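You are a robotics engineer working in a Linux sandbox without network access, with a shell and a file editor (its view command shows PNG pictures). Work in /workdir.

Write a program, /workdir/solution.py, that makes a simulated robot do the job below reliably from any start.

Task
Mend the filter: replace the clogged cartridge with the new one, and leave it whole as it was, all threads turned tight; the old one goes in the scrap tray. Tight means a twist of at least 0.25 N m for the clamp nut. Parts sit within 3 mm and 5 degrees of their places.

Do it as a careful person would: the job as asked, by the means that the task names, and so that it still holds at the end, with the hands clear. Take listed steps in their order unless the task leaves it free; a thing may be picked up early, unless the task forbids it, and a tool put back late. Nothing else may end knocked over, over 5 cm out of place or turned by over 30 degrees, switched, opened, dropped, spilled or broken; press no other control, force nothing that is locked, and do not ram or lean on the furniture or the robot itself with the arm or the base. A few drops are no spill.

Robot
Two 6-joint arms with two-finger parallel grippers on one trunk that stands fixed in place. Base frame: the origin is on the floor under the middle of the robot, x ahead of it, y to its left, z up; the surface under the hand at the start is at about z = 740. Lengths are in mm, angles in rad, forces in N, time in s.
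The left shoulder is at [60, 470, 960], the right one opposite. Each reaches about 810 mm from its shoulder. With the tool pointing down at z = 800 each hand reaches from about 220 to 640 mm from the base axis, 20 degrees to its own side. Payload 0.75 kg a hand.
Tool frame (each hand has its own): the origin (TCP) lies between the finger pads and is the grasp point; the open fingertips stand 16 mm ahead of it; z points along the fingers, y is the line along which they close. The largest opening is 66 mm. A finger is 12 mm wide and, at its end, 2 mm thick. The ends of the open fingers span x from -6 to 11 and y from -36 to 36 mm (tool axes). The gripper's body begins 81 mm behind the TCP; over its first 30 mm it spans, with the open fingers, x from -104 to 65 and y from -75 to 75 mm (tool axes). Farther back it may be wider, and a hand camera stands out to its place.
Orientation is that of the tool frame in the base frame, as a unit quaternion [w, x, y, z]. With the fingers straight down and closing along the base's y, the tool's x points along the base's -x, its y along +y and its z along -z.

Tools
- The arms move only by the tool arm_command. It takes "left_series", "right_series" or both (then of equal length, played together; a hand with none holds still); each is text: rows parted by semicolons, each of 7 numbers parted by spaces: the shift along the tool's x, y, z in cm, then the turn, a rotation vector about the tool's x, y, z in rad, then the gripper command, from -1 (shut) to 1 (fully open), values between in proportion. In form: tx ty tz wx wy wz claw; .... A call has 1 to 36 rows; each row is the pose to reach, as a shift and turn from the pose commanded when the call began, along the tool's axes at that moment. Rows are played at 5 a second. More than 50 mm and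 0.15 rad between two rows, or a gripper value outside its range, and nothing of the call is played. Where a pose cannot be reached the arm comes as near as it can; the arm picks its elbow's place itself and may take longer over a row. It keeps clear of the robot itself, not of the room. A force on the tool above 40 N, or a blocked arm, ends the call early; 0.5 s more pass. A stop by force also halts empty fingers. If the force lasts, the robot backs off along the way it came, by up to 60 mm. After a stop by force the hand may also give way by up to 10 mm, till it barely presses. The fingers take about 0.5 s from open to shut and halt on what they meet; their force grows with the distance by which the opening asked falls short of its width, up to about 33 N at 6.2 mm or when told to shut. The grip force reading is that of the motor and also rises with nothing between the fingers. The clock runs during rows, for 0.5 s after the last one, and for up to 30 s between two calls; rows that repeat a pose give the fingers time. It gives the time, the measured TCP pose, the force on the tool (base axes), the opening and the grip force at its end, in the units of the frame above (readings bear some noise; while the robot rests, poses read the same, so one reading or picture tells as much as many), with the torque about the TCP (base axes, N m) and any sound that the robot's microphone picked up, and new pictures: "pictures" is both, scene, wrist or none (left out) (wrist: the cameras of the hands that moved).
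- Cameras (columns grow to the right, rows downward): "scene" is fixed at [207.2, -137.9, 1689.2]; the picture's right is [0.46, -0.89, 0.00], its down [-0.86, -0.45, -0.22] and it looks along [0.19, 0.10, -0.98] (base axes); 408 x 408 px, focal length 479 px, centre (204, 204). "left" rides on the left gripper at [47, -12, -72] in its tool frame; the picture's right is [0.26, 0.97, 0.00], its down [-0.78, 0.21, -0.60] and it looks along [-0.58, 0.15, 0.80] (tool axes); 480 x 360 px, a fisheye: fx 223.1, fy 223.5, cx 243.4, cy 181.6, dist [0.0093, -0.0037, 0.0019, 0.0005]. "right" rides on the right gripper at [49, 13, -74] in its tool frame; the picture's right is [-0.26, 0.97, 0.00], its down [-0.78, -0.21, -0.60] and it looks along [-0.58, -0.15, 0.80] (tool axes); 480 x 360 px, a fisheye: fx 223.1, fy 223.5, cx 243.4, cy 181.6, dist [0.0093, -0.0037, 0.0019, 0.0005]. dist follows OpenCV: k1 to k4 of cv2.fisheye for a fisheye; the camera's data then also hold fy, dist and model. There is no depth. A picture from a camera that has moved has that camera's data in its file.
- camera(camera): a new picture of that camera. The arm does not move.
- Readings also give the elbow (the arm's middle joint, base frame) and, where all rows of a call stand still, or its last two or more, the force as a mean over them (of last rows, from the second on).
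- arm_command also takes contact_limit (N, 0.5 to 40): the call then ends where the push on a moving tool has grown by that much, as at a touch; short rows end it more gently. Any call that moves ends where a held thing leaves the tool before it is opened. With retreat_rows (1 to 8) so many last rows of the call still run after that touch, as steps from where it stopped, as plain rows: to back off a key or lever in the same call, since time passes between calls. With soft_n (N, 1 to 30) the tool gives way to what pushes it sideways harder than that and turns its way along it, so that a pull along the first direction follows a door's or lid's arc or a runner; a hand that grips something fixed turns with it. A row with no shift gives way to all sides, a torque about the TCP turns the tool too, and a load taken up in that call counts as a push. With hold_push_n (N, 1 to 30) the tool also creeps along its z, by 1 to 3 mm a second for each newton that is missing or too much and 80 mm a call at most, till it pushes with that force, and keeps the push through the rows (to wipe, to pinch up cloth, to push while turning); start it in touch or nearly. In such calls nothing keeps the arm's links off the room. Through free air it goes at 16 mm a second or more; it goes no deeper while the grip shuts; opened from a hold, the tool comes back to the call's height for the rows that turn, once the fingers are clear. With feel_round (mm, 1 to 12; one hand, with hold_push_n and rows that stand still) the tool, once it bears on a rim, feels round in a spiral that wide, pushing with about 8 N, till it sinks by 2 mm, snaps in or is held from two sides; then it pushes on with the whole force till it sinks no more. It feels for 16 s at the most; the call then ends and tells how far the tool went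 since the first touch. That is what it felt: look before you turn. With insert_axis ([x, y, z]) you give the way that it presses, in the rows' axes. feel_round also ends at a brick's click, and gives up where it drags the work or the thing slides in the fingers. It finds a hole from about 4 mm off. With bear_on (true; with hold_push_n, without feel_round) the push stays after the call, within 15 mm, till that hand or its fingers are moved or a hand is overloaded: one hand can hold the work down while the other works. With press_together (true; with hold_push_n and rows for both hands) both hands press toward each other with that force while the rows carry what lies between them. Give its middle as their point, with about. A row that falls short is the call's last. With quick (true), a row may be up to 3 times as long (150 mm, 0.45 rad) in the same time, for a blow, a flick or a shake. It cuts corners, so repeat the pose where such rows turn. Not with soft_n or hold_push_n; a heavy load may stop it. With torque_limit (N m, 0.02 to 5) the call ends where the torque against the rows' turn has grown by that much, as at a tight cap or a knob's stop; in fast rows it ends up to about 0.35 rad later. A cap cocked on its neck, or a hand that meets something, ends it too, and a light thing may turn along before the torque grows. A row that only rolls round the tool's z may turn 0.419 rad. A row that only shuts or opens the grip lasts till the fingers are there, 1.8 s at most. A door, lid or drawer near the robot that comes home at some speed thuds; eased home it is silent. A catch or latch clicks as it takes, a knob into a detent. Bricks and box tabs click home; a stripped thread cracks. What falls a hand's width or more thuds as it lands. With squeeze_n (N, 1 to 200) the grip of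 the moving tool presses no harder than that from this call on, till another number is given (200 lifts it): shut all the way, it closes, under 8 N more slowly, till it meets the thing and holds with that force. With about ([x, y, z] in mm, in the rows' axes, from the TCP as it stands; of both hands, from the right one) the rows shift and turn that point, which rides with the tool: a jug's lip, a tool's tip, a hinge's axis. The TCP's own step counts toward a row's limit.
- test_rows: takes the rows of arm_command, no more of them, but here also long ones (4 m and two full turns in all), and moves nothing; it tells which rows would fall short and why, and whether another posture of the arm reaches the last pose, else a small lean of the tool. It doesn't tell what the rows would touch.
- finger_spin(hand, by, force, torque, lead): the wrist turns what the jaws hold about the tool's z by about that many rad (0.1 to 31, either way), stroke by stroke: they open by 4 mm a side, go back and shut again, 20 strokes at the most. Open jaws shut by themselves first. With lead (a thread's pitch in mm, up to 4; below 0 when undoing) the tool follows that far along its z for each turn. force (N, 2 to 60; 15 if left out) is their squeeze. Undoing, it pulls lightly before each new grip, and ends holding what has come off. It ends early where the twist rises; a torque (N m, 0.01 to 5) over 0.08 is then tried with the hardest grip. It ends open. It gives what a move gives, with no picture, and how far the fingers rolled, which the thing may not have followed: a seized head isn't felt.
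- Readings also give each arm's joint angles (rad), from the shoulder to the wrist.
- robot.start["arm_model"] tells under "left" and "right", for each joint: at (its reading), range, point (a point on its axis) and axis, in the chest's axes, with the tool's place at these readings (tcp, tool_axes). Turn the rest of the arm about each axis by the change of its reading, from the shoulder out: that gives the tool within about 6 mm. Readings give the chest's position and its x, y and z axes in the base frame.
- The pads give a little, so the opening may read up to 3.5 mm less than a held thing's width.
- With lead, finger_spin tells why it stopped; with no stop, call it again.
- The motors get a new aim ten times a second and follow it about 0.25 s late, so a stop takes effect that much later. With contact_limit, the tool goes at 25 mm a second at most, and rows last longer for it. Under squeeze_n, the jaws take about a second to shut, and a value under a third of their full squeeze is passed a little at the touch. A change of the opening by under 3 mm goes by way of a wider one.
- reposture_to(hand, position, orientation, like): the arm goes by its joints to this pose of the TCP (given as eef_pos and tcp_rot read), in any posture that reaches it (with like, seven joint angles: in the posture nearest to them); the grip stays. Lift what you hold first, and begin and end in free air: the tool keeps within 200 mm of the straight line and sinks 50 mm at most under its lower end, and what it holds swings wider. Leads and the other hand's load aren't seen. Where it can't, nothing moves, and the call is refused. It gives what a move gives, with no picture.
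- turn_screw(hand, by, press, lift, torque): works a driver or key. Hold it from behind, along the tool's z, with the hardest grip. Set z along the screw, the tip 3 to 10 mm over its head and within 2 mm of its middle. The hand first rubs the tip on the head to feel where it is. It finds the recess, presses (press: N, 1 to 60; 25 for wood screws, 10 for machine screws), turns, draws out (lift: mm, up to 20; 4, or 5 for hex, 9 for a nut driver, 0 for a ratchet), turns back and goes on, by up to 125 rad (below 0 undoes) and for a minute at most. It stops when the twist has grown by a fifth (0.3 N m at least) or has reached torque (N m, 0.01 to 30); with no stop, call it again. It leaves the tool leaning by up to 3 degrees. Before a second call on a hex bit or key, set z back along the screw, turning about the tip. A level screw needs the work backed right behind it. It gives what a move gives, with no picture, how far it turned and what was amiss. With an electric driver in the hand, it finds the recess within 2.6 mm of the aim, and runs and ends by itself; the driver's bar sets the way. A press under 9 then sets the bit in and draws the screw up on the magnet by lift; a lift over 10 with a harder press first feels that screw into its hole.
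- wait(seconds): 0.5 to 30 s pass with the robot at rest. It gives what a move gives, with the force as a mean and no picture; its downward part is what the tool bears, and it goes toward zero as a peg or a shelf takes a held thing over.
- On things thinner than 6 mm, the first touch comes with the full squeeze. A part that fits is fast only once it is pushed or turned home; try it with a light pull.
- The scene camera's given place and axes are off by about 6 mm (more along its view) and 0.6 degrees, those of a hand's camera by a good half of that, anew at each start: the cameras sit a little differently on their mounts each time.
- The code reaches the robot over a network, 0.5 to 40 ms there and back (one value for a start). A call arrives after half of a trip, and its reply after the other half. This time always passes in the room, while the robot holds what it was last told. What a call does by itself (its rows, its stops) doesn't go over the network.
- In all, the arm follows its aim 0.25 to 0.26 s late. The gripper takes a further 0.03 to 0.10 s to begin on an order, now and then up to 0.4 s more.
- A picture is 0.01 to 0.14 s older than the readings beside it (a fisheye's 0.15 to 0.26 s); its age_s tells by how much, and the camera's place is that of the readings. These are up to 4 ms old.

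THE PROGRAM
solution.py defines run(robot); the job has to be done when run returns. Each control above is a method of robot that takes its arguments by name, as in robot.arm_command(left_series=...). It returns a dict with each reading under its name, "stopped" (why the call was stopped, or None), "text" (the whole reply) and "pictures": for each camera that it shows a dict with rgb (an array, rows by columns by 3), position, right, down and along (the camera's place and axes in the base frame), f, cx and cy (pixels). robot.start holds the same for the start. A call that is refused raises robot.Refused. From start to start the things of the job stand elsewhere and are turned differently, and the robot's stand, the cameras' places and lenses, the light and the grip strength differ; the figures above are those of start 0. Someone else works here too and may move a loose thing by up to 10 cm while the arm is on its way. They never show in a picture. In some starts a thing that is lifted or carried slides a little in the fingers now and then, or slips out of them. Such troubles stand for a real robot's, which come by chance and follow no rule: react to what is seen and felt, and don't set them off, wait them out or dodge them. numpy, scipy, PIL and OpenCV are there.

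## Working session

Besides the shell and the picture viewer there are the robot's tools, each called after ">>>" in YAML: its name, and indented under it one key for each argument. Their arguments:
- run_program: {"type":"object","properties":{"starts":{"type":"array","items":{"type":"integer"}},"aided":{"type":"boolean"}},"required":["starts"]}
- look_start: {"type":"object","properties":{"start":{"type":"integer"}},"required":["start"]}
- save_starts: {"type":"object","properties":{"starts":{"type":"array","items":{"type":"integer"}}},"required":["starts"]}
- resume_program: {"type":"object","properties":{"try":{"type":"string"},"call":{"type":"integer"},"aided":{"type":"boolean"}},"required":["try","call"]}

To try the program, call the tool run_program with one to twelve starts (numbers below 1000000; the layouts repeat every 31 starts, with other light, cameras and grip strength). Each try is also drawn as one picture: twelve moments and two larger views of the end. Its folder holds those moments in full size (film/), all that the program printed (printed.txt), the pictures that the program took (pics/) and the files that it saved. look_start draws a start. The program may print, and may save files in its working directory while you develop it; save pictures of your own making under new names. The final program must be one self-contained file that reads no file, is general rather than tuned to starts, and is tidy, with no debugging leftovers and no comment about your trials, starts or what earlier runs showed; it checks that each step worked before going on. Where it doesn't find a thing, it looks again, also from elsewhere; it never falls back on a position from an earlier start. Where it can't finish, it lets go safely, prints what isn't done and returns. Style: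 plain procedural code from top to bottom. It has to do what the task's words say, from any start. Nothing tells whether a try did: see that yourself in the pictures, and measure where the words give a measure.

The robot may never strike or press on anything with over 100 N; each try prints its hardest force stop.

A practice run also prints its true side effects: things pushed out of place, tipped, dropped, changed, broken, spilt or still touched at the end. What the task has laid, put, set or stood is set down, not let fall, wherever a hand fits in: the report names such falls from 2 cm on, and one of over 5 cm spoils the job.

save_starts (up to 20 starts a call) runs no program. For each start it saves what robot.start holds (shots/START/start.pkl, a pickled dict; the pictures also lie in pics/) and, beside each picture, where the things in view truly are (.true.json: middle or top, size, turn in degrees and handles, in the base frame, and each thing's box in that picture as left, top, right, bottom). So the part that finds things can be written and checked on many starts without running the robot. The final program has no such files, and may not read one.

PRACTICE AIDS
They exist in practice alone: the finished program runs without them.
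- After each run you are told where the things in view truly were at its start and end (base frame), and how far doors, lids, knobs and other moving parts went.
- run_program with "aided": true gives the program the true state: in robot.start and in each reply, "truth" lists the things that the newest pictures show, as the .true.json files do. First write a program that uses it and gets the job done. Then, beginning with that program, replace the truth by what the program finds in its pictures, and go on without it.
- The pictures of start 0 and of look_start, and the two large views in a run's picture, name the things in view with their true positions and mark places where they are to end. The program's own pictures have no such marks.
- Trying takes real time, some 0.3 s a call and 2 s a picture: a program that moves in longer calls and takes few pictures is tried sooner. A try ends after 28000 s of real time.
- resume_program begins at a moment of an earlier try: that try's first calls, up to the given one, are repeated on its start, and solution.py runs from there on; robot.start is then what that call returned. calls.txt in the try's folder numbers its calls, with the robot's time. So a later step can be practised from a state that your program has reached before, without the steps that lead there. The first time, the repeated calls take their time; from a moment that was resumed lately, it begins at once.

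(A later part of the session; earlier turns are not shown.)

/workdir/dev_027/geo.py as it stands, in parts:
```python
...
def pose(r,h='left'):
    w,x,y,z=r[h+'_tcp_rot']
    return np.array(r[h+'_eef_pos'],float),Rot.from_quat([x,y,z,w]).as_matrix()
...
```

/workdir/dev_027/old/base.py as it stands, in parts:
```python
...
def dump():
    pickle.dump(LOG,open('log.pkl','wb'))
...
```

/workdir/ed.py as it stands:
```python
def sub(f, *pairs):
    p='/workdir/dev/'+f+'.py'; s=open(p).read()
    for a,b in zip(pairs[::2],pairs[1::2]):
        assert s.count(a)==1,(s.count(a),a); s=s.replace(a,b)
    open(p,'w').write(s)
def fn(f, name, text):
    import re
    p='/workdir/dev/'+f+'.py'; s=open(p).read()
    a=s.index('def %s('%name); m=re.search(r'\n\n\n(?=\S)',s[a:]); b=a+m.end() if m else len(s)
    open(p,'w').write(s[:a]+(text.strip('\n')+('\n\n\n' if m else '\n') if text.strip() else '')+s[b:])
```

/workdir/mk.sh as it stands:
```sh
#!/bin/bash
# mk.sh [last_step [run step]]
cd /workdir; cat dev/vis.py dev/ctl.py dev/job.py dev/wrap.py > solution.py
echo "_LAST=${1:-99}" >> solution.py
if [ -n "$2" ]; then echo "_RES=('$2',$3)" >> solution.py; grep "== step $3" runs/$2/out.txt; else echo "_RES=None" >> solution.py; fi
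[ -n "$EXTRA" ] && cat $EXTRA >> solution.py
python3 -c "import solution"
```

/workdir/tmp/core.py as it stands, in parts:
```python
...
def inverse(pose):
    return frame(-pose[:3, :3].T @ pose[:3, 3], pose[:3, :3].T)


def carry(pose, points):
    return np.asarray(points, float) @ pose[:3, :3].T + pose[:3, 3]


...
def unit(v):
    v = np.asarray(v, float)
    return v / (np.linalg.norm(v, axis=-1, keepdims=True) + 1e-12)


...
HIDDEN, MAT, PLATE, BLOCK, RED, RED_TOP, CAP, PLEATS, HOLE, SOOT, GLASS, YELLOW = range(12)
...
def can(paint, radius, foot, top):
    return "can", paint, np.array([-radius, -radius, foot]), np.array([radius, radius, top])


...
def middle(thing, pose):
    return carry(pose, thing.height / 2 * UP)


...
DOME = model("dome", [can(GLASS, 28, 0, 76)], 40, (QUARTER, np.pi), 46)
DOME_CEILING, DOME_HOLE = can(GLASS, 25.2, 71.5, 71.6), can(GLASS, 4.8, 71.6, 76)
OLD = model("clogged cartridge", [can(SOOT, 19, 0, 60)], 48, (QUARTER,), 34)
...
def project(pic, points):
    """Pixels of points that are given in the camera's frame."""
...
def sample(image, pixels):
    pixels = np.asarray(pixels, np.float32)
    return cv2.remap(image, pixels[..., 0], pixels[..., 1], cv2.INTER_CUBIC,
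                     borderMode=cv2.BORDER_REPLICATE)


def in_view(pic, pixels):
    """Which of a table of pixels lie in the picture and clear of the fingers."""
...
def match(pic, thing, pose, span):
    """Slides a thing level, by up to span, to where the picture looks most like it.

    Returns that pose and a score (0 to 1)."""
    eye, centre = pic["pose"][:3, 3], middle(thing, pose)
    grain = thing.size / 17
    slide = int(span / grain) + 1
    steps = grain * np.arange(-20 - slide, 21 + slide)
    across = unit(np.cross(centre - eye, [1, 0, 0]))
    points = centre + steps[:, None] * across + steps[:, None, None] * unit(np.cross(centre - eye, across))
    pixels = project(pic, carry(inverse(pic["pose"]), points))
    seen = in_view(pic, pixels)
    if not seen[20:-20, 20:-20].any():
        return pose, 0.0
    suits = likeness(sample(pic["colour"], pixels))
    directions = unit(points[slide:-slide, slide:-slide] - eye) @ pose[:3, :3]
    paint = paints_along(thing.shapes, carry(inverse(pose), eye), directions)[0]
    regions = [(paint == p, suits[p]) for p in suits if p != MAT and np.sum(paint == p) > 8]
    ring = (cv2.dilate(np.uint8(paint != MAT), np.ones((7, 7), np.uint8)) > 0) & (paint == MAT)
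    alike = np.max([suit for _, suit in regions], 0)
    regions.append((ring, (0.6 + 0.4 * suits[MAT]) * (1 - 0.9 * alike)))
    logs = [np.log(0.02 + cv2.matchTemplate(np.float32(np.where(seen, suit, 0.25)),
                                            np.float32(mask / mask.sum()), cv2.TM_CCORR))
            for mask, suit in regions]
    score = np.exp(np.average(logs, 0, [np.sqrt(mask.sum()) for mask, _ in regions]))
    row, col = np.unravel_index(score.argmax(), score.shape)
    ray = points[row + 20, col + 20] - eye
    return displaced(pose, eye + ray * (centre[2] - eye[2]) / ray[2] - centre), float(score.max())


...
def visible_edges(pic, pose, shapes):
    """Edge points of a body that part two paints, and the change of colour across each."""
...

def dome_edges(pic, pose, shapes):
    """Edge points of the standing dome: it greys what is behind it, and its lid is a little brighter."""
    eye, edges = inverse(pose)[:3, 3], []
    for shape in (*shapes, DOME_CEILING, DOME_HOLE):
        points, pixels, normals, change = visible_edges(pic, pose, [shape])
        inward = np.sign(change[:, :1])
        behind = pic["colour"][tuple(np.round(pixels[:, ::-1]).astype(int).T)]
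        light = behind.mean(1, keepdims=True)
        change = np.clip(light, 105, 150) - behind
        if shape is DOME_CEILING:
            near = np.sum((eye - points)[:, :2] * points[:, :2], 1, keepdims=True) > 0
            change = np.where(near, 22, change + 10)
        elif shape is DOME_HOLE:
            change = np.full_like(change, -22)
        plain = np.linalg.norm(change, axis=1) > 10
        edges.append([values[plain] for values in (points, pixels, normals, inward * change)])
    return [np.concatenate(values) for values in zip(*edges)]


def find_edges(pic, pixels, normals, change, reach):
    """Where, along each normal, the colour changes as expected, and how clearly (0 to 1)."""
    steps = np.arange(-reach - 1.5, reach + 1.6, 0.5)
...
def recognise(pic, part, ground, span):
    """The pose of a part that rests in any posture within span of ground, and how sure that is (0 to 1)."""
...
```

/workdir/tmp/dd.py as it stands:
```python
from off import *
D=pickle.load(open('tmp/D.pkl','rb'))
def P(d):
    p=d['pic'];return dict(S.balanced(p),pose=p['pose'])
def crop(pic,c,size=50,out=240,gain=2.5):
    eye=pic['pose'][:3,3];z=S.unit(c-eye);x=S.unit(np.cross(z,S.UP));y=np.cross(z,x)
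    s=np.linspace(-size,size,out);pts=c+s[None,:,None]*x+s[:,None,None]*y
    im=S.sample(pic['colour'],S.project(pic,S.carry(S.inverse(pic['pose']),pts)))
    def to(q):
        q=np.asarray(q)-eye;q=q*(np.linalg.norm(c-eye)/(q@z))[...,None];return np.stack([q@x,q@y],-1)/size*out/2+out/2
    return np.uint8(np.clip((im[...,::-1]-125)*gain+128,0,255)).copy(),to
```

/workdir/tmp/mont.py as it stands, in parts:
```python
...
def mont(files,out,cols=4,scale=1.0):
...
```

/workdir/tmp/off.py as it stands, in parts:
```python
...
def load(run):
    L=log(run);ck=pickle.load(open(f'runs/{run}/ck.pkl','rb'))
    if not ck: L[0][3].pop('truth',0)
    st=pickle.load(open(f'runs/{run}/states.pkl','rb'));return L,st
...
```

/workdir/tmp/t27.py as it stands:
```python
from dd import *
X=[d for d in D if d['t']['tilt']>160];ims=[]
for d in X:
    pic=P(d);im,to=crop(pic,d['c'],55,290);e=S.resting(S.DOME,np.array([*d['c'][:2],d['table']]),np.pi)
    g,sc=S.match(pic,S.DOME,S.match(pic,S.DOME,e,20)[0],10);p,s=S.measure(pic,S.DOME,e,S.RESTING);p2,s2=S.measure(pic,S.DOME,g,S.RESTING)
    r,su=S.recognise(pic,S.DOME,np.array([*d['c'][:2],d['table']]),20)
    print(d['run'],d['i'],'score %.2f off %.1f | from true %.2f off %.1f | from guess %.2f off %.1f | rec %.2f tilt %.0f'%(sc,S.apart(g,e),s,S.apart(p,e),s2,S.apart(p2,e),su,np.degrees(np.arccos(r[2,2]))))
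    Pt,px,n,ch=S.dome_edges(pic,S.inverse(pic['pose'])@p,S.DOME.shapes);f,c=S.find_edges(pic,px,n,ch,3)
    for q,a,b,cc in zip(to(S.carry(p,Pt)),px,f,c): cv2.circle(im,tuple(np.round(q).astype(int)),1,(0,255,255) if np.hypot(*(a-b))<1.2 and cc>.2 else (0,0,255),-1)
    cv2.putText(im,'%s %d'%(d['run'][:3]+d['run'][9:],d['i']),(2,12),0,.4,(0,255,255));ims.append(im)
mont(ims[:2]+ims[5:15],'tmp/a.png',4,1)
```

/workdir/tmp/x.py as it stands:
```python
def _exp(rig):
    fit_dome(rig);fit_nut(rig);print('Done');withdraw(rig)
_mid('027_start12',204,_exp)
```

View /workdir/tmp/a.png

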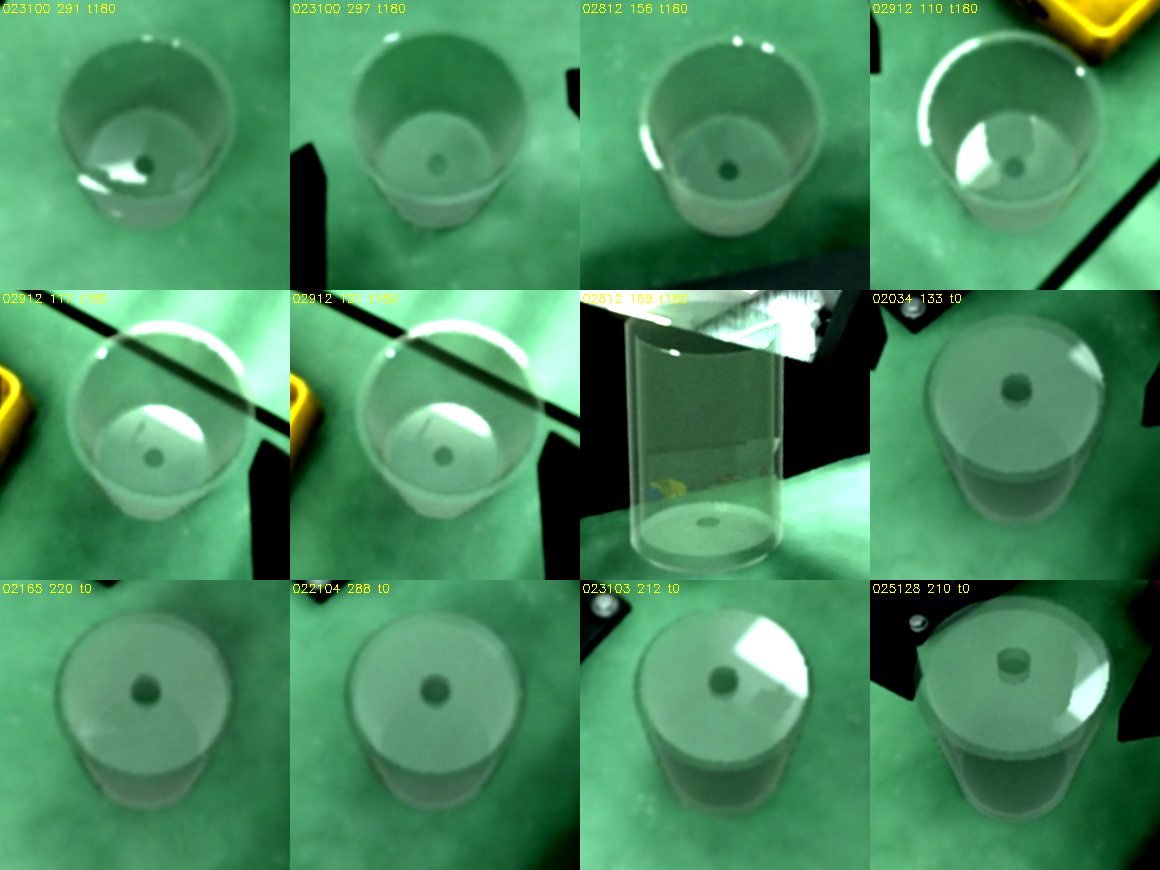

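```bash
cd /workdir && cat ed.py && cat > tmp/t29.py <<'E'
from dd import *
import sys,time
res={0:[],90:[],180:[]}
for d in D:
    t=d['t']['tilt'];k=0 if t<10 else 180 if t>160 else 90
    if k==0 and len(sys.argv)<2 and D.index(d)%2 if False else False: continue
    pic=P(d)
    r,su=S.recognise(pic,S.DOME,np.array([*d['c'][:2],d['table']])+[5,-4,0],20)
    tilt=np.degrees(np.arccos(np.clip(r[2,2],-1,1)));off=np.hypot(*(S.middle(S.DOME,r)-d['c'])[:2])
    res[k].append((su,abs(tilt-k)<20,off,d['run'],d['i']))
for k,v in res.items():
    a=np.array([x[:3] for x in v],float);ok=(a[:,0]>0.36)
    print(k,len(v),'sure',ok.sum(),'sure&right',(ok&(a[:,1]>0)&(a[:,2]<7)).sum(),'sure&wrong',[(x[3],x[4],round(x[0],2),x[1],round(x[2])) for x in v if x[0]>0.36 and not(x[1] and x[2]<7)],'median %.2f p10 %.2f'%(np.median(a[:,0]),np.percentile(a[:,0],10)))
print([(x[4],round(x[0],2)) for x in res[180]])
E
time python3 tmp/t29.py
```

```text
def sub(f, *pairs):
    p='/workdir/dev/'+f+'.py'; s=open(p).read()
    for a,b in zip(pairs[::2],pairs[1::2]):
        assert s.count(a)==1,(s.count(a),a); s=s.replace(a,b)
    open(p,'w').write(s)
def fn(f, name, text):
    import re
    p='/workdir/dev/'+f+'.py'; s=open(p).read()
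    a=s.index('def %s('%name); m=re.search(r'\n\n\n(?=\S)',s[a:]); b=a+m.end() if m else len(s)
    open(p,'w').write(s[:a]+(text.strip('\n')+('\n\n\n' if m else '\n') if text.strip() else '')+s[b:])
0 110 sure 109 sure&right 109 sure&wrong [] median 0.70 p10 0.58
90 87 sure 78 sure&right 77 sure&wrong [('028_start12', 300, np.float64(0.54), np.True_, 7)] median 0.58 p10 0.37
180 17 sure 10 sure&right 9 sure&wrong [('028_start12', 163, np.float64(0.38), np.False_, 5)] median 0.38 p10 0.20
[(291, np.float64(0.43)), (297, np.float64(0.36)), (305, np.float64(0.37)), (316, np.float64(0.39)), (346, 0.0), (156, np.float64(0.44)), (163, np.float64(0.38)), (110, np.float64(0.38)), (115, np.float64(0.28)), (117, np.float64(0.27)), (126, np.float64(0.4)), (131, np.float64(0.27)), (133, np.float64(0.27)), (169, np.float64(0.43)), (125, np.float64(0.45)), (129, np.float64(0.48)), (135, np.float64(0.11))]
real	0m39.332s
user	0m38.569s
sys	0m0.948s
```

```bash
cd /workdir && cp -r dev dev_029 && python3 - <<'E'
from ed import *
sub('vis','''DOME_CEILING, DOME_HOLE = can(GLASS, 25.2, 71.5, 71.6), can(GLASS, 4.8, 71.6, 76)''',
'''DOME_MOUTH, DOME_CEILING, DOME_HOLE = can(GLASS, 25.2, 0, 0.1), can(GLASS, 25.2, 71.5, 71.6), can(GLASS, 4.8, 71.6, 76)''')
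fn('vis','dome_edges','''
def dome_edges(pic, pose, shapes):
    """Edge points of the dome on either end. It greys what is behind it; its lid and rim are a little brighter."""
    eye, edges = inverse(pose)[:3, 3], []
    upturned = eye[2] < 0
    for shape in (*shapes, DOME_CEILING, DOME_HOLE, *[DOME_MOUTH] * int(upturned)):
        points, pixels, normals, change = visible_edges(pic, pose, [shape])
        inward = np.sign(change[:, :1])
        behind = pic["colour"][tuple(np.round(pixels[:, ::-1]).astype(int).T)]
        near = np.sum((eye - points)[:, :2] * points[:, :2], 1, keepdims=True) > 0
        change = np.clip(behind.mean(1, keepdims=True), 105, 150) - behind
        if shape is DOME_CEILING:
            change = np.where(near, 0 if upturned else 22, change + 10)
        elif shape is DOME_HOLE or shape is DOME_MOUTH:
            change = np.full_like(change, -22 if shape is DOME_HOLE else -14)
        elif upturned:
            change = np.where(points[:, 2:] > 1, change, 0)
        plain = np.linalg.norm(change, axis=1) > 10
        edges.append([values[plain] for values in (points, pixels, normals, inward * change)])
    return [np.concatenate(values) for values in zip(*edges)]
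''')
E
python3 tmp/t29.py; python3 tmp/t27.py
```

```text
0 110 sure 109 sure&right 109 sure&wrong [] median 0.70 p10 0.58
90 87 sure 78 sure&right 77 sure&wrong [('028_start12', 300, np.float64(0.54), np.True_, 7)] median 0.58 p10 0.37
180 17 sure 15 sure&right 15 sure&wrong [] median 0.56 p10 0.28
[(291, np.float64(0.58)), (297, np.float64(0.57)), (305, np.float64(0.58)), (316, np.float64(0.56)), (346, 0.0), (156, np.float64(0.59)), (163, np.float64(0.4)), (110, np.float64(0.49)), (115, np.float64(0.57)), (117, np.float64(0.58)), (126, np.float64(0.52)), (131, np.float64(0.58)), (133, np.float64(0.56)), (169, np.float64(0.43)), (125, np.float64(0.64)), (129, np.float64(0.46)), (135, np.float64(0.11))]
023_start100 291 score 0.79 off 0.0 | from true 0.72 off 1.1 | from guess 0.72 off 1.1 | rec 0.56 tilt 180
023_start100 297 score 0.64 off 13.5 | from true 0.87 off 1.5 | from guess 0.19 off 9.6 | rec 0.14 tilt 90
023_start100 305 score 0.70 off 4.8 | from true 0.82 off 1.8 | from guess 0.81 off 1.8 | rec 0.57 tilt 180
023_start100 316 score 0.69 off 7.7 | from true 0.80 off 1.8 | from guess 0.82 off 1.8 | rec 0.57 tilt 180
023_start100 346 score 0.35 off 43.5 | from true 0.69 off 2.3 | from guess 0.00 off 43.5 | rec 0.00 tilt 0
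028_start12 156 score 0.79 off 6.7 | from true 0.73 off 3.6 | from guess 0.73 off 3.6 | rec 0.58 tilt 179
028_start12 163 score 0.61 off 4.6 | from true 0.80 off 4.9 | from guess 0.79 off 4.9 | rec 0.48 tilt 180
029_start12 110 score 0.79 off 0.0 | from true 0.63 off 1.6 | from guess 0.63 off 1.6 | rec 0.50 tilt 180
029_start12 115 score 0.78 off 3.2 | from true 0.75 off 5.1 | from guess 0.74 off 5.1 | rec 0.57 tilt 180
029_start12 117 score 0.78 off 3.2 | from true 0.74 off 5.1 | from guess 0.73 off 5.2 | rec 0.56 tilt 180
029_start12 126 score 0.76 off 0.0 | from true 0.66 off 1.0 | from guess 0.66 off 1.0 | rec 0.50 tilt 180
029_start12 131 score 0.79 off 3.2 | from true 0.73 off 4.8 | from guess 0.74 off 4.9 | rec 0.59 tilt 180
029_start12 133 score 0.78 off 3.2 | from true 0.72 off 4.9 | from guess 0.73 off 4.9 | rec 0.56 tilt 180
028_start12 169 score 0.71 off 46.2 | from true 0.33 off 5.1 | from guess 0.08 off 45.7 | rec 0.18 tilt 90
027_start20 125 score 0.77 off 0.0 | from true 0.84 off 0.9 | from guess 0.84 off 0.9 | rec 0.65 tilt 180
027_start20 129 score 0.68 off 9.0 | from true 0.65 off 3.7 | from guess 0.64 off 3.9 | rec 0.43 tilt 180
027_start20 135 score 0.73 off 0.0 | from true 0.53 off 0.4 | from guess 0.53 off 0.4 | rec 0.36 tilt 180
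```

View /workdir/tmp/a.png

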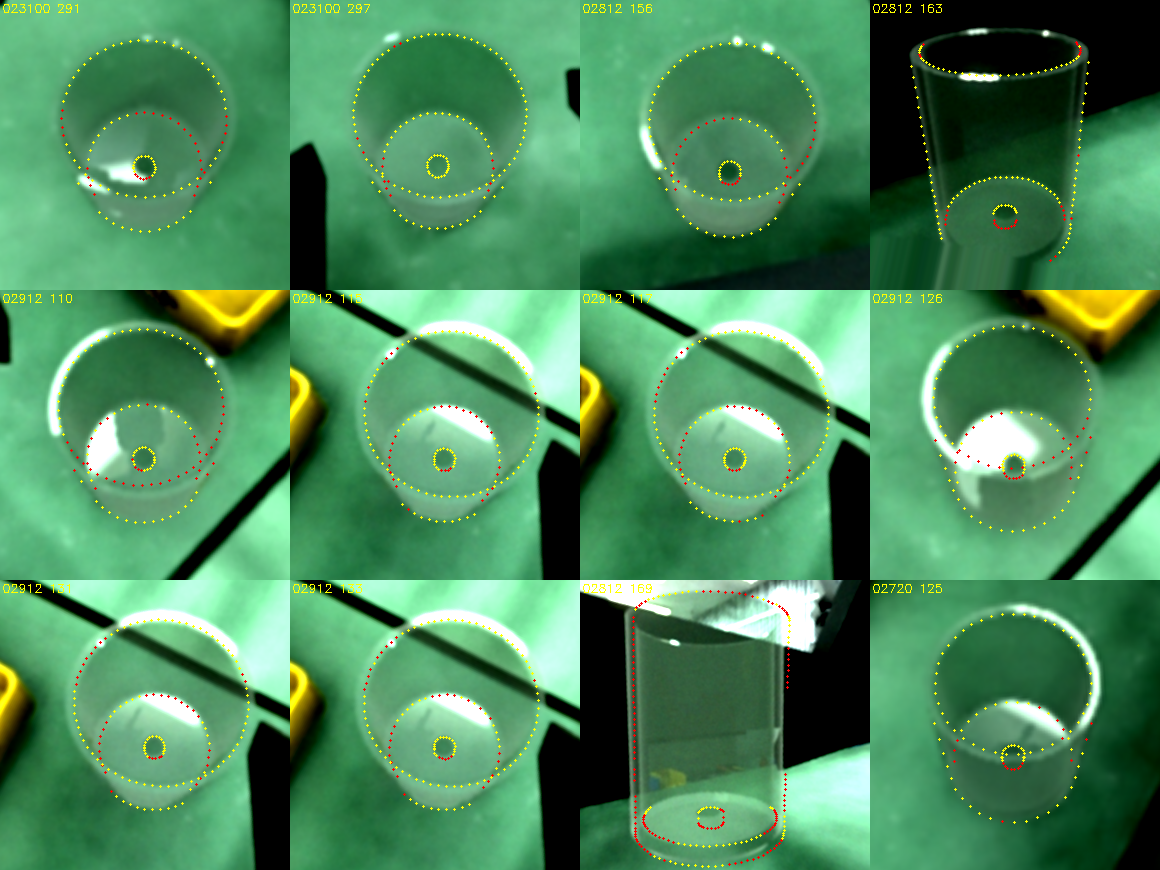

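```bash
cd /workdir && cp tmp/x.py tmp/x_rescue.py && EXTRA=tmp/x.py ./mk.sh
```

```text
(no output)
```

>>> resume_program:
  try: "027_start12"
  call: 204
  aided: true

```text
start 12: the program ran to its end; ended at 654 s after 292 calls; force stops 1, the hardest at 48 N; side effects: none; picture: runs/030_start12/film.png
truly, at the start (base frame, mm): new cartridge middle [514.0, -12.0, 770.0], turned 98.0 degrees; filter dome middle [415.0, 60.0, 818.0], turned -90.0 degrees; clamp nut middle [415.0, 60.0, 870.0], turned -90.0 degrees; clogged cartridge middle [415.0, 60.0, 818.0], turned -90.0 degrees; scrap top [415.0, -120.0, 744.0], turned -90.0 degrees; scrap tray middle [415.0, -120.0, 757.0], turned -90.0 degrees
truly, at the end (base frame, mm): new cartridge middle [416.0, 59.0, 818.0], turned 116.0 degrees; filter dome middle [284.0, -208.0, 778.0], turned -54.0 degrees; clamp nut middle [389.0, 226.0, 754.0], turned -108.0 degrees; clogged cartridge middle [376.0, -97.0, 774.0], turned -104.0 degrees; scrap top [415.0, -120.0, 744.0], turned -90.0 degrees; green hose plug middle [250.0, 409.0, 748.0], turned 90.0 degrees; orange work t-shirt middle [359.0, -459.0, 782.0], its own corners (two of the hem, then the upper outer ends) [[404.0, -364.0, 742.0], [257.0, -430.0, 742.0], [264.0, -481.0, 753.0], [408.0, -425.0, 741.0]], the middle of its top edge [264.0, -498.0, 742.0], 12% lying open; scrap tray middle [415.0, -120.0, 757.0], turned -90.0 degrees
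Trying the other arm: the left hand does not find the dome.
Trying again: the dome slipped out of the fingers.
Trying again: the dome slipped out of the fingers.
Trying again: the hand met something on its way down.
Stopped: there is no room to put the dome down. Not done: test.
```

```bash
cd /workdir && cat o.sh; grep -v "settle\|measure \|ease_down" runs/030_start12/out.txt | sed 's/ F \[[^]]*\]//; s/ foot \[[^]]*\]//' | cut -c1-170 | sed -n 15,120p
```

```text
#!/bin/bash
# o.sh run from_step to_step [grep -v pattern]
awk -v a=$2 -v b=$3 '/^== step/{s=$3} s>=a && s<=b' /workdir/runs/$1/out.txt | sed 's/  */ /g; s/\[ /[/g; s/ \]/]/g' | grep -Ev "^#[0-9]* (${4:-match})" | cut -c1-${W:-200}
#23 search 0.59 dome at [563.4 154.5 776.9] tilt 0 hd 0 err [248.4 435.5   7.9] tilt 90
#26 recognise 0.24 dome at [591.6 163.8 776.9] tilt 180 hd -73 err [276.6 444.8   7.9] tilt 90
#26 recognise 0.23 dome at [591.7 163.8 776.9] tilt 180 hd -63 err [276.7 444.8   7.9] tilt 90
#26 recognise 0.23 dome at [591.7 163.8 776.9] tilt 180 hd -63 err [276.7 444.8   7.9] tilt 90
#29 search 0.70 dome at [758.8 430.7 766.9] tilt 90 hd 0 err [443.8 711.7  -2.1] tilt 90
#32 recognise 0.16 dome at [814.5 399.5 776.8] tilt 0 hd 93 err [499.5 680.5   7.8] tilt 90
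#32 recognise 0.21 dome at [889.6 400.5 777.1] tilt 180 hd 90 err [574.6 681.5   8.1] tilt 90
#32 recognise 0.16 dome at [900.7 382.7 767. ] tilt 90 hd -92 err [585.7 663.7  -2. ] tilt 90
#35 search 0.63 dome at [679.3 237.1 766.9] tilt 90 hd 0 err [364.3 518.1  -2.1] tilt 90
#38 recognise 0.20 dome at [681.8 219.2 766.9] tilt 90 hd -174 err [366.8 500.2  -2.1] tilt 90
#38 recognise 0.20 dome at [681.8 219.2 766.9] tilt 90 hd -174 err [366.8 500.2  -2.1] tilt 90
#38 recognise 0.16 dome at [900.4 202.  777. ] tilt 180 hd -107 err [585.4 483.    8. ] tilt 90
#41 search 0.46 dome at [167.7 217.  776.9] tilt 0 hd 0 err [-147.3  498.     7.9] tilt 90
Trying the other arm: the left hand does not find the dome.
#45 measure_mount 0.97 [ 49.6  11.9 -73.3]
#48 measure_mount 1.00 [ 49.6  11.9 -73.4]
#72 seat_gap inf [315.0, -281.0, 769.0]
#75 recognise 0.00 dome at [307.4  89.2 776.9] tilt 0 hd 0 err [ -7.6 370.2   7.9] tilt 90
#75 recognise 0.00 dome at [202.9 136.4 776.9] tilt 0 hd 0 err [-112.1  417.4    7.9] tilt 90
#75 recognise 0.00 dome at [203.1 139.5 776.9] tilt 0 hd 0 err [-111.9  420.5    7.9] tilt 90
#79 search 0.91 dome at [ 303.3 -283.2  776.9] tilt 0 hd 0 err [-11.7  -2.2   7.9] tilt 90
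#82 recognise 0.53 dome at [ 316.5 -281.1  766.9] tilt 90 hd 19 err [ 1.5 -0.1 -2.1] tilt 90
#82 plan_grip lean 0.75 twist -0.28 stretch 467 cost 28
#86 recognise 0.44 dome at [ 312.8 -284.6  766.6] tilt 90 hd 15 err [-2.2 -3.6 -2.4] tilt 90
#91 look_again dome at [ 310.6 -286.   766.9] tilt 90 hd 16 err [-4.4 -5.  -2.1] tilt 90
#94 close_on t402 tcp [ 324.2 -282.6  773.6] ax [-37.7 -10.6] op 55.6
#94 free_spot [ 284.  -208.   738.9] twist 1.1
#99 check_hold [30.9 -0.1 43.6] [-39.9   0.1] dome at [ 270.9 -178.   905.4] tilt 43 hd 114 err [-3.1 -0.   2.4] tilt 137
   #103 lower_to/move/push row 8 (right hand): touch  t419 tcp [ 286.5 -216.1  792.3] ax [-15.4  37. ] op 55.6
#103 lower_to t419 tcp [ 286.5 -216.1  792.3] ax [-15.4  37. ] op 55.6
#105 let_go t421 tcp [ 290.  -225.3  834.1] ax [-15.6  36.7] op 66.3
#105 plan_grip lean 0.00 twist 0.00 stretch 348 cost 0
#111 recognise 0.51 dome at [ 284.  -201.   777.3] tilt 179 hd -33 err [-2.   2.  -0.7] tilt 180
#111 plan_grip lean 0.76 twist 0.91 stretch 452 cost 30
#116 recognise 0.58 dome at [ 279.9 -201.8  777.5] tilt 180 hd 53 err [-6.1  1.2 -0.5] tilt 180
#121 look_again dome at [ 278.6 -203.4  777.5] tilt 180 hd 24 err [-7.4 -0.4 -0.5] tilt 180
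#122 close_on t442 tcp [ 277.1 -198.5  778.3] ax [  9.1 -38.4] op 56.7
#122 free_spot [ 284.  -208.   738.9] twist 1.1
#127 check_hold [ 29.3   0.  -23.1] [-39.5  -0. ] dome at [ 270.9 -178.   917. ] tilt 136 hd 112 err [  0.9 -12.   15. ] tilt 135
   #131 lower_to/move/push row 8 (right hand): touch  t457 tcp [ 281.3 -208.4  772.2] ax [-17.8  37.9] op 56.5
#131 lower_to t457 tcp [ 281.3 -208.4  772.2] ax [-17.8  37.9] op 56.5
#133 let_go t460 tcp [ 286.4 -215.9  814.5] ax [-18.   37.9] op 66.1
#133 plan_grip lean 0.79 twist 1.30 stretch 464 cost 31
#138 recognise 0.58 dome at [ 274.4 -185.7  767.6] tilt 90 hd 112 err [-4.6 -0.7 -0.4] tilt 90
#138 plan_grip lean 0.79 twist 1.24 stretch 482 cost 19
#141 recognise 0.50 dome at [ 272.8 -181.9  767.6] tilt 90 hd -68 err [-6.2  3.1 -0.4] tilt 90
#146 look_again dome at [ 273.1 -186.6  765.9] tilt 90 hd 112 err [-5.9 -1.6 -2.1] tilt 90
#149 close_on t478 tcp [ 269.4 -173.9  770.6] ax [  4.8 -40.4] op 56.2
#149 free_spot [ 284.  -208.   738.9] twist 1.1
   #150 rise/move/push row 10 (right hand): the held thing left the tool  t481 tcp [ 267.1 -176.4  918.7] ax [  4.2 -40.8] op 45.0
Trying again: the dome slipped out of the fingers.
#155 seat_gap inf [207.0, -317.0, 768.0]
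#158 recognise 0.00 dome at [ 238.7 -144.1  776.9] tilt 0 hd 0 err [ 31.7 172.9   8.9] tilt 90
#158 recognise 0.00 dome at [ 230.  -112.4  776.9] tilt 0 hd 0 err [ 23.  204.6   8.9] tilt 90
#158 recognise 0.40 dome at [ 191.7 -303.5  766.9] tilt 90 hd 8 err [-15.3  13.5  -1.1] tilt 90
#158 plan_grip lean 0.57 twist -0.77 stretch 297 cost 29
#162 recognise 0.50 dome at [ 203.8 -318.3  767.3] tilt 90 hd -84 err [-3.2 -1.3 -0.7] tilt 90
#162 plan_grip lean 0.52 twist 0.91 stretch 293 cost 36
#167 recognise 0.45 dome at [ 204.  -317.5  766.9] tilt 90 hd -83 err [-3.  -0.5 -1.1] tilt 90
   #171 lower_over/move/push  ["right hand out of reach, approached as far as the arm can: row 1 (row 1: the arm would meet the robot's body; short by 4.0 mm and 0.0 rad)
#173 look_again dome at [ 203.  -317.7  766.4] tilt 90 hd -83 err [-3.  -0.7 -1.6] tilt 90
#181 close_on t514 tcp [ 210.7 -326.4  790.9] ax [-28.4  -3.4] op 52.4
#181 free_spot [ 284.  -208.   738.9] twist 1.1
   #182 rise/move/push row 4 (right hand): the held thing left the tool  t517 tcp [ 213.  -327.4  815.7] ax [-28.   -3.2] op 48.4
Trying again: the dome slipped out of the fingers.
#188 seat_gap inf [210.0, -327.0, 769.0]
#191 recognise 0.41 dome at [ 208.6 -325.1  766.7] tilt 90 hd 90 err [-1.4  1.9 -2.3] tilt 90
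#191 plan_grip lean 0.54 twist 0.91 stretch 301 cost 25
#195 recognise 0.56 dome at [ 207.5 -328.1  766.8] tilt 90 hd -90 err [-2.5 -1.1 -2.2] tilt 90
#200 look_again dome at [ 202.3 -328.3  768.9] tilt 90 hd -90 err [-4.7 -1.3  0.9] tilt 90
#208 close_on t546 tcp [ 208.5 -335.7  777.1] ax [-28.6  -7.4] op 56.7
#208 free_spot [ 284.  -208.   738.9] twist 1.1
#213 check_hold [-46.6   0.3   3.9] [56.9 -0.4] dome at [ 272.3 -163.1  911. ] tilt 97 hd -67 err [-3.7 -0.1  4. ] tilt 82
   #218 lower_to/move/push row 6 (right hand): touch  t560 tcp [ 287.4 -215.2  780.2] ax [ 2.1 -5.7] op 56.7
   #219 lower_to/move/push row 3 (right hand): touch  t562 tcp [ 287.5 -215.   780.3] ax [ 2.1 -5.7] op 56.7
#219 lower_to t562 tcp [ 287.5 -215.   780.3] ax [ 2.1 -5.7] op 56.7
#221 let_go t564 tcp [ 283.6 -219.9  823.1] ax [ 1.3 -6.8] op 66.0
#221 plan_grip lean 0.88 twist 1.14 stretch 314 cost 10
#226 recognise 0.51 dome at [ 290.5 -213.3  766.7] tilt 90 hd 110 err [-1.5 -6.3 -1.3] tilt 90
#231 look_again dome at [ 294.1 -206.3  764.8] tilt 90 hd -83 err [ 2.1  0.7 -3.2] tilt 90
#234 close_on t579 tcp [ 297.2 -221.3  768.8] ax [-6.8 43.6] op 57.3
#234 free_spot [ 284.  -208.   738.9] twist 1.1
#239 check_hold [-31.    0.   43.6] [36.4  0. ] dome at [ 271.5 -165.2  905.5] tilt 39 hd -68 err [-3.5  1.8 -1.5] tilt 142
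   #244 lower_to/move/push row 7 (right hand): touch  t595 tcp [ 281.9 -204.1  790.7] ax [ 14.1 -33.9] op 57.2
#244 lower_to t595 tcp [ 281.9 -204.1  790.7] ax [ 14.1 -33.9] op 57.2
#246 let_go t597 tcp [ 277.4 -201.   830.7] ax [ 13.5 -35. ] op 66.0
#246 plan_grip lean 0.00 twist 0.00 stretch 348 cost 0
#252 recognise 0.54 dome at [ 286.1 -205.8  777.3] tilt 180 hd -17 err [-0.9  1.2 -0.7] tilt 180
#252 plan_grip lean 0.88 twist 1.25 stretch 335 cost 24
#257 recognise 0.00 dome at [ 284.6 -211.4  776.9] tilt 0 hd 0 err [-2.4 -4.4 -1.1] tilt 180
#257 recognise 0.00 dome at [-35.  202.7 776.9] tilt 0 hd 0 err [-322.   409.7   -1.1] tilt 180
#257 recognise 0.00 dome at [ 607.2 -737.5  776.9] tilt 0 hd 0 err [ 320.2 -530.5   -1.1] tilt 180
#259 look_again dome at [ 285.7 -213.1  777.7] tilt 179 hd 16 err [-1.3 -6.1 -0.3] tilt 180
   #262 lower_over/move/push row 3 (right hand): touch  t616 tcp [ 301.3 -219.7  828.8] ax [-20.4  40.9] op 65.9
   #263 lower_over/move/push row 4 (right hand): touch  t617 tcp [ 301.4 -218.9  829.3] ax [-20.3  40.9] op 66.0
   #264 lower_over/move/push row 4 (right hand): touch  t618 tcp [ 301.7 -219.2  828.6] ax [-20.2  41.1] op 65.9
Trying again: the hand met something on its way down.
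#270 seat_gap inf [284.0, -209.0, 778.0]
#273 recognise 0.51 dome at [ 282.9 -206.9  777.4] tilt 180 hd -15 err [-1.1  2.1 -0.6] tilt 180
#273 plan_grip lean 0.76 twist 0.94 stretch 444 cost 23
#277 recognise 0.57 dome at [ 277.8 -208.4  777.7] tilt 180 hd 55 err [-6.2  0.6 -0.3] tilt 180
#283 look_again dome at [ 276.7 -209.9  777.9] tilt 179 hd 15 err [-7.3 -0.9 -0.1] tilt 180
#287 close_on t646 tcp [ 276.  -203.6  777.1] ax [ 10.6 -37.9] op 56.7
#287 free_spot RAISED there is no room to put the dome down t646 tcp [ 276.  -203.6  777.1] ax [ 10.6 -37.9] op 56.7
Stopped: there is no room to put the dome down. Not done: test.
#287 free_spot RAISED there is no room to put the dome down t646 tcp [ 276.  -203.6  777.1] ax [ 10.6 -37.9] op 56.7
```

View /workdir/runs/030_start12/film.png

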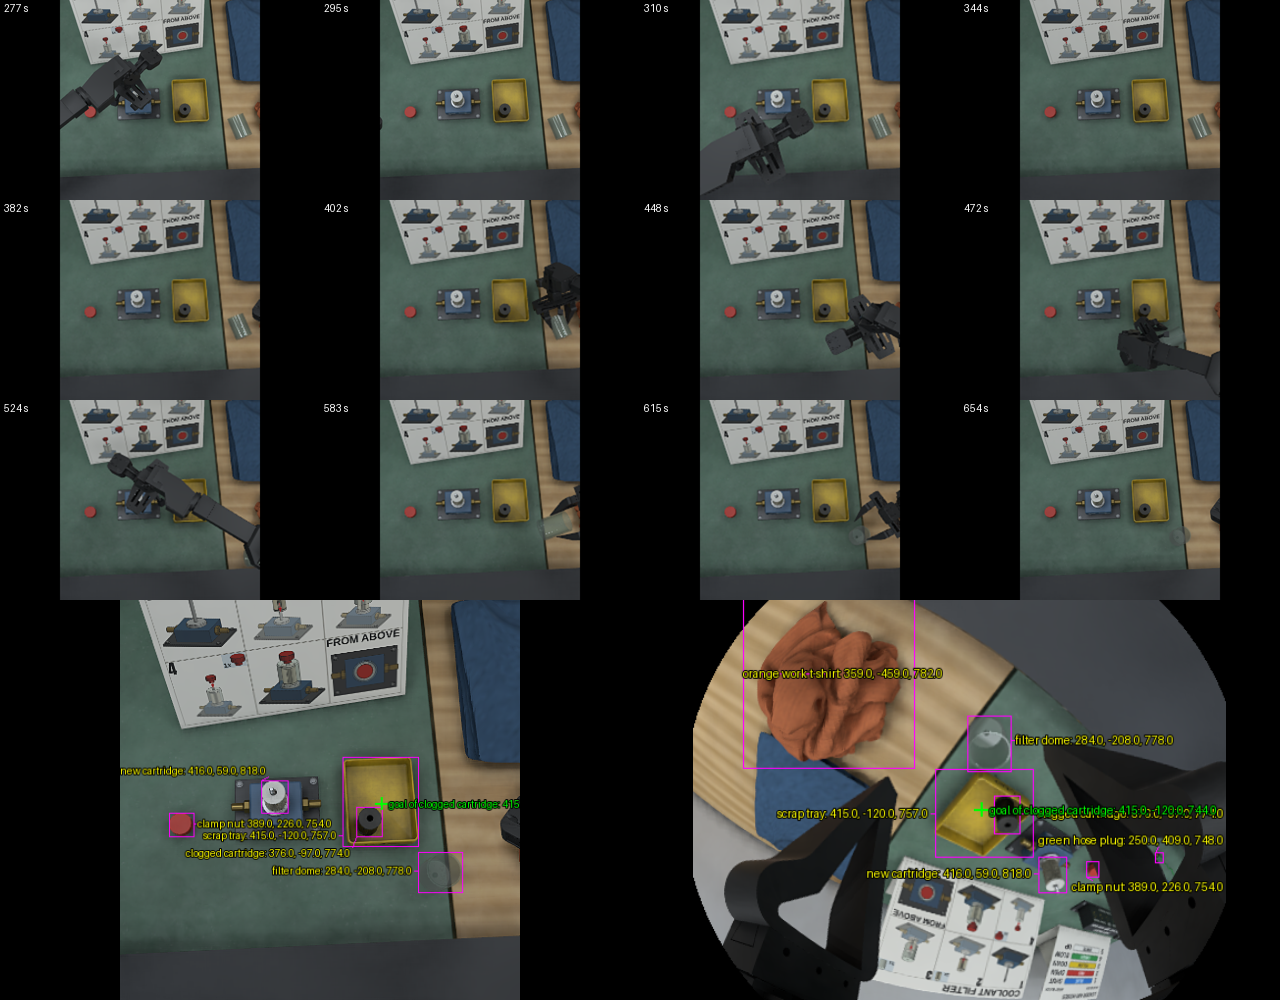

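```bash
cd /workdir && grep -n "D.pkl" tmp/*.py | head; python3 - <<'E'
import sys; sys.path[:0]=['tmp']
from dd import *
X=[d for d in D if 80<d['t']['tilt']<100]
print(X[0]['t'], X[0].keys())
from collections import Counter
print(Counter(d['run'] for d in X))
E
cat tmp/$(grep -l "D.pkl','wb" tmp/*.py | head -1 | xargs basename)
```

```text
tmp/dd.py:2:D=pickle.load(open('tmp/D.pkl','rb'))
tmp/ds.py:24:pickle.dump(D,open('tmp/D.pkl','wb'))
tmp/ds2.py:2:D=pickle.load(open('tmp/D.pkl','rb'));have={(d['run'],d['i']) for d in D}
tmp/ds2.py:16:pickle.dump(D,open('tmp/D.pkl','wb'))
{'name': 'filter dome', 'centre': [331.0, 14.0, 769.0], 'size': [58.0, 58.0, 76.0], 'yaw': -146.0, 'tilt': 90, 'foot_top_z': [728.0, 809.0]} dict_keys(['run', 'i', 'tag', 'pic', 'c', 't', 'table', 'exp'])
Counter({'028_start12': 21, '021_start72': 20, '023_start103': 16, '025_start130': 8, '022_start93': 7, '023_start100': 5, '023_start124': 5, '029_start12': 3, '022_start95': 2})
from off import *
import glob
D=[]
for r in [os.path.basename(x) for k in('020','021','022','023','025','028','029','03') for x in sorted(glob.glob(f'runs/{k}*'))]:
    try: L,st=load(r)
    except Exception: continue
    nup=0
    for i in st:
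        tag=L[i][1]
        if L[i][2]['camera']=='scene' or 'overviews' in tag or 'seat_gap' in tag or 'look_' not in tag: continue
        if not ('dome' in tag.split('/transfer')[0]): continue
        t=[t for t in L[i][3].get('truth',[]) if t['name']=='filter dome']
        if not t: continue
        t=t[0];rig,pic,W,T=rig_at(L,st,i)
        if r[:3] in('028','029'):
            F=rig.filter if rig.filter[0,0]>0 else rig.filter@S.frame(turn=np.pi*S.UP);W=S.frame([415,60,740])@S.inverse(F)
        c=S.carry(S.inverse(W),t['centre']);loc=S.carry(S.inverse(pic['pose']),c)
        if np.linalg.norm(loc)>330 or loc[2]<0.6*np.linalg.norm(loc): continue
        if t['tilt']<10:
            nup+=1
            if nup>3: continue
        pic.pop('colour');rig.robot=None;rig.reply=None
        D.append(dict(run=r,i=i,tag=tag.split('/')[-3]+'/'+tag.split('/')[-2],pic=pic,c=c,t=t,table=rig.table,exp=rig.places.get('dome')))
pickle.dump(D,open('tmp/D.pkl','wb'))
print(len(D),[(k,sum(abs(d['t']['tilt']-k)<20 for d in D)) for k in(0,90,180)]);print(D[-1]['t'],[d['t'] for d in D if d['t']['tilt']==90][0])
print([(d['run'][4:],d['i']) for d in D if d['t']['tilt']>160])
```

```bash
cd /workdir && sed -i "s/if r\[:3\] in('028','029'):/if r[:3] in('028','029','030'):/" tmp/ds.py && cat tmp/ds2.py | head -20 && python3 tmp/ds.py >/dev/null && python3 tmp/ds2.py | tail -1 && cat > tmp/t30.py <<'E'
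from dd import *
X=[d for d in D if 80<d['t']['tilt']<100];Y=[]
for d in X:
    pic=P(d)
    r,su=S.recognise(pic,S.DOME,np.array([*d['c'][:2],d['table']]),20)
    if su<0.36 or abs(r[2,2])>.5: continue
    Y.append(dict(d,pose=r,su=su))
pickle.dump(Y,open('tmp/Y.pkl','wb'));print(len(X),len(Y))
E
python3 tmp/t30.py; cat > tmp/yy.py <<'E'
from dd import *
Y=pickle.load(open('tmp/Y.pkl','rb'))
def crop2(pic,pose,size=58,out=190,gain=3):
    c=S.middle(S.DOME,pose);eye=pic['pose'][:3,3];z=S.unit(c-eye);x=S.unit(pose[:3,2]-z*(z@pose[:3,2]));y=np.cross(z,x)
    s=np.linspace(-size,size,out);k=int(out*.14);pts=c+s[None,:,None]*x+s[k:-k,None,None]*y
    im=S.sample(pic['colour'],S.project(pic,S.carry(S.inverse(pic['pose']),pts)))
    def to(q):
        q=np.asarray(q)-eye;q=q*(np.linalg.norm(c-eye)/(q@z))[...,None];return np.stack([q@x,q@y],-1)/size*out/2+out/2-[0,k]
    return np.uint8(np.clip((im[...,::-1]-np.median(im))*gain+128,0,255)).copy(),to
E
cat > tmp/t31.py <<'E'
from yy import *
import sys
ims=[]
for k in range(int(sys.argv[1]),min(len(Y),int(sys.argv[2])),int(sys.argv[3])):
    d=Y[k];im,to=crop2(P(d),d['pose']);cv2.putText(im,'%d'%k,(2,12),0,.45,(0,255,255));ims.append(im)
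mont(ims,'tmp/a.png',7,1)
E
python3 tmp/t31.py 0 200 2
```

```text
from off import *
D=pickle.load(open('tmp/D.pkl','rb'));have={(d['run'],d['i']) for d in D}
for r,lo,hi,c,F0 in(('029_start12',105,135,[283,-186,779],(415,60)),('028_start12',150,170,[222.5,17,778],(415,60)),('027_start20',123,136,[234.5,0.3,778],None),('023_start100',285,350,None,(415,60))):
    L,st=load(r)
    for i in st:
        tag=L[i][1]
        if not lo<i<hi or (r,i) in have or L[i][2]['camera']=='scene' or 'overviews' in tag or 'seat_gap' in tag or 'look_' not in tag: continue
        rig,pic,W,T=rig_at(L,st,i)
        if c is None: c=[d['t']['centre'] for d in D if d['run']==r and d['t']['tilt']>160][0]
        if F0:
            F=rig.filter if rig.filter[0,0]>0 else rig.filter@S.frame(turn=np.pi*S.UP);cc=S.carry(S.inverse(S.frame([*F0,740])@S.inverse(F)),c)
        else: cc=np.array(c)-S.UP
        loc=S.carry(S.inverse(pic['pose']),cc)
        if np.linalg.norm(loc)>330 or loc[2]<0.6*np.linalg.norm(loc): continue
        pic.pop('colour');D.append(dict(run=r,i=i,tag='',pic=pic,c=cc,t=dict(tilt=180,centre=c),table=rig.table,exp=rig.places.get('dome')))
pickle.dump(D,open('tmp/D.pkl','wb'))Traceback (most recent call last):
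  File "/workdir/tmp/t30.py", line 5, in <module>
    r,su=S.recognise(pic,S.DOME,np.array([*d['c'][:2],d['table']]),20)
         ~~~~~~~~~~~^^^^^^^^^^^^^^^^^^^^^^^^^^^^^^^^^^^^^^^^^^^^^^^^^^
  File "/workdir/tmp/core.py", line 447, in recognise
    found = [match(pic, part, match(pic, part, pose, span)[0], 10) for pose in postures(part, ground)]
             ~~~~~^^^^^^^^^^^^^^^^^^^^^^^^^^^^^^^^^^^^^^^^^^^^^^^^
  File "/workdir/tmp/core.py", line 289, in match
    alike = np.max([suit for _, suit in regions], 0)
    return _wrapreduction(a, np.maximum, 'max', axis, None, out,
                          keepdims=keepdims, initial=initial, where=where)
    return ufunc.reduce(obj, axis, dtype, out, **passkwargs)
           ~~~~~~~~~~~~^^^^^^^^^^^^^^^^^^^^^^^^^^^^^^^^^^^^^
ValueError: zero-size array to reduction operation maximum which has no identity
Traceback (most recent call last):
  File "/workdir/tmp/t31.py", line 1, in <module>
    from yy import *
  File "/workdir/tmp/yy.py", line 2, in <module>
    Y=pickle.load(open('tmp/Y.pkl','rb'))
                  ~~~~^^^^^^^^^^^^^^^^^^
FileNotFoundError: [Errno 2] No such file or directory: 'tmp/Y.pkl'
```

View /workdir/tmp/a.png

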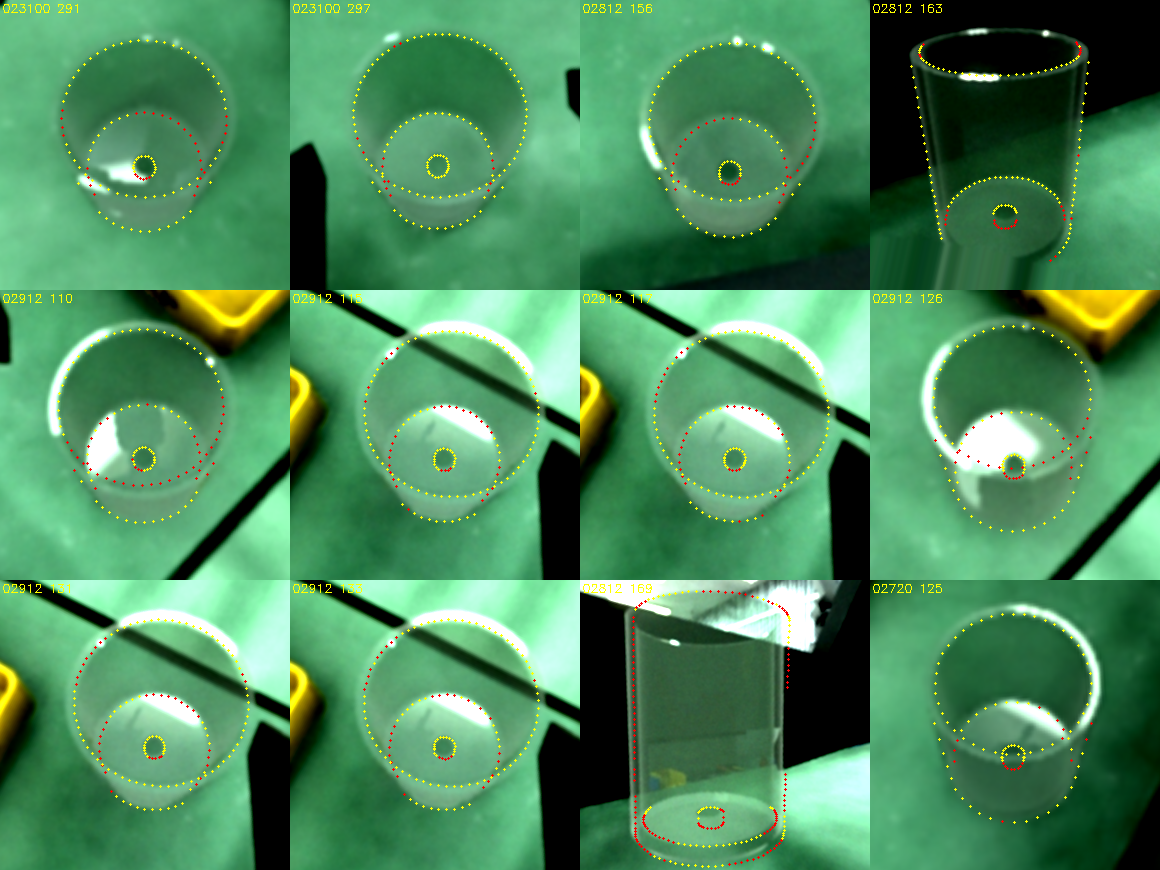

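```bash
cd /workdir && python3 - <<'E'
from ed import *
sub('vis','''    if not seen[20:-20, 20:-20].any():
        return pose, 0.0
    suits''','''    suits''',
'''    ring = (cv2.dilate(np.uint8(paint != MAT)''','''    if not regions or not seen[20:-20, 20:-20].any():
        return pose, 0.0
    ring = (cv2.dilate(np.uint8(paint != MAT)''')
sub('vis','''    seen = in_view(pic, pixels)
    suits''','''    seen = in_view(pic, pixels)
    if not seen[20:-20, 20:-20].any():
        return pose, 0.0
    suits''','''    if not regions or not seen[20:-20, 20:-20].any():''','''    if not regions:''')
E
python3 tmp/t30.py; python3 tmp/t31.py 0 200 2
```

```text
102 93
```

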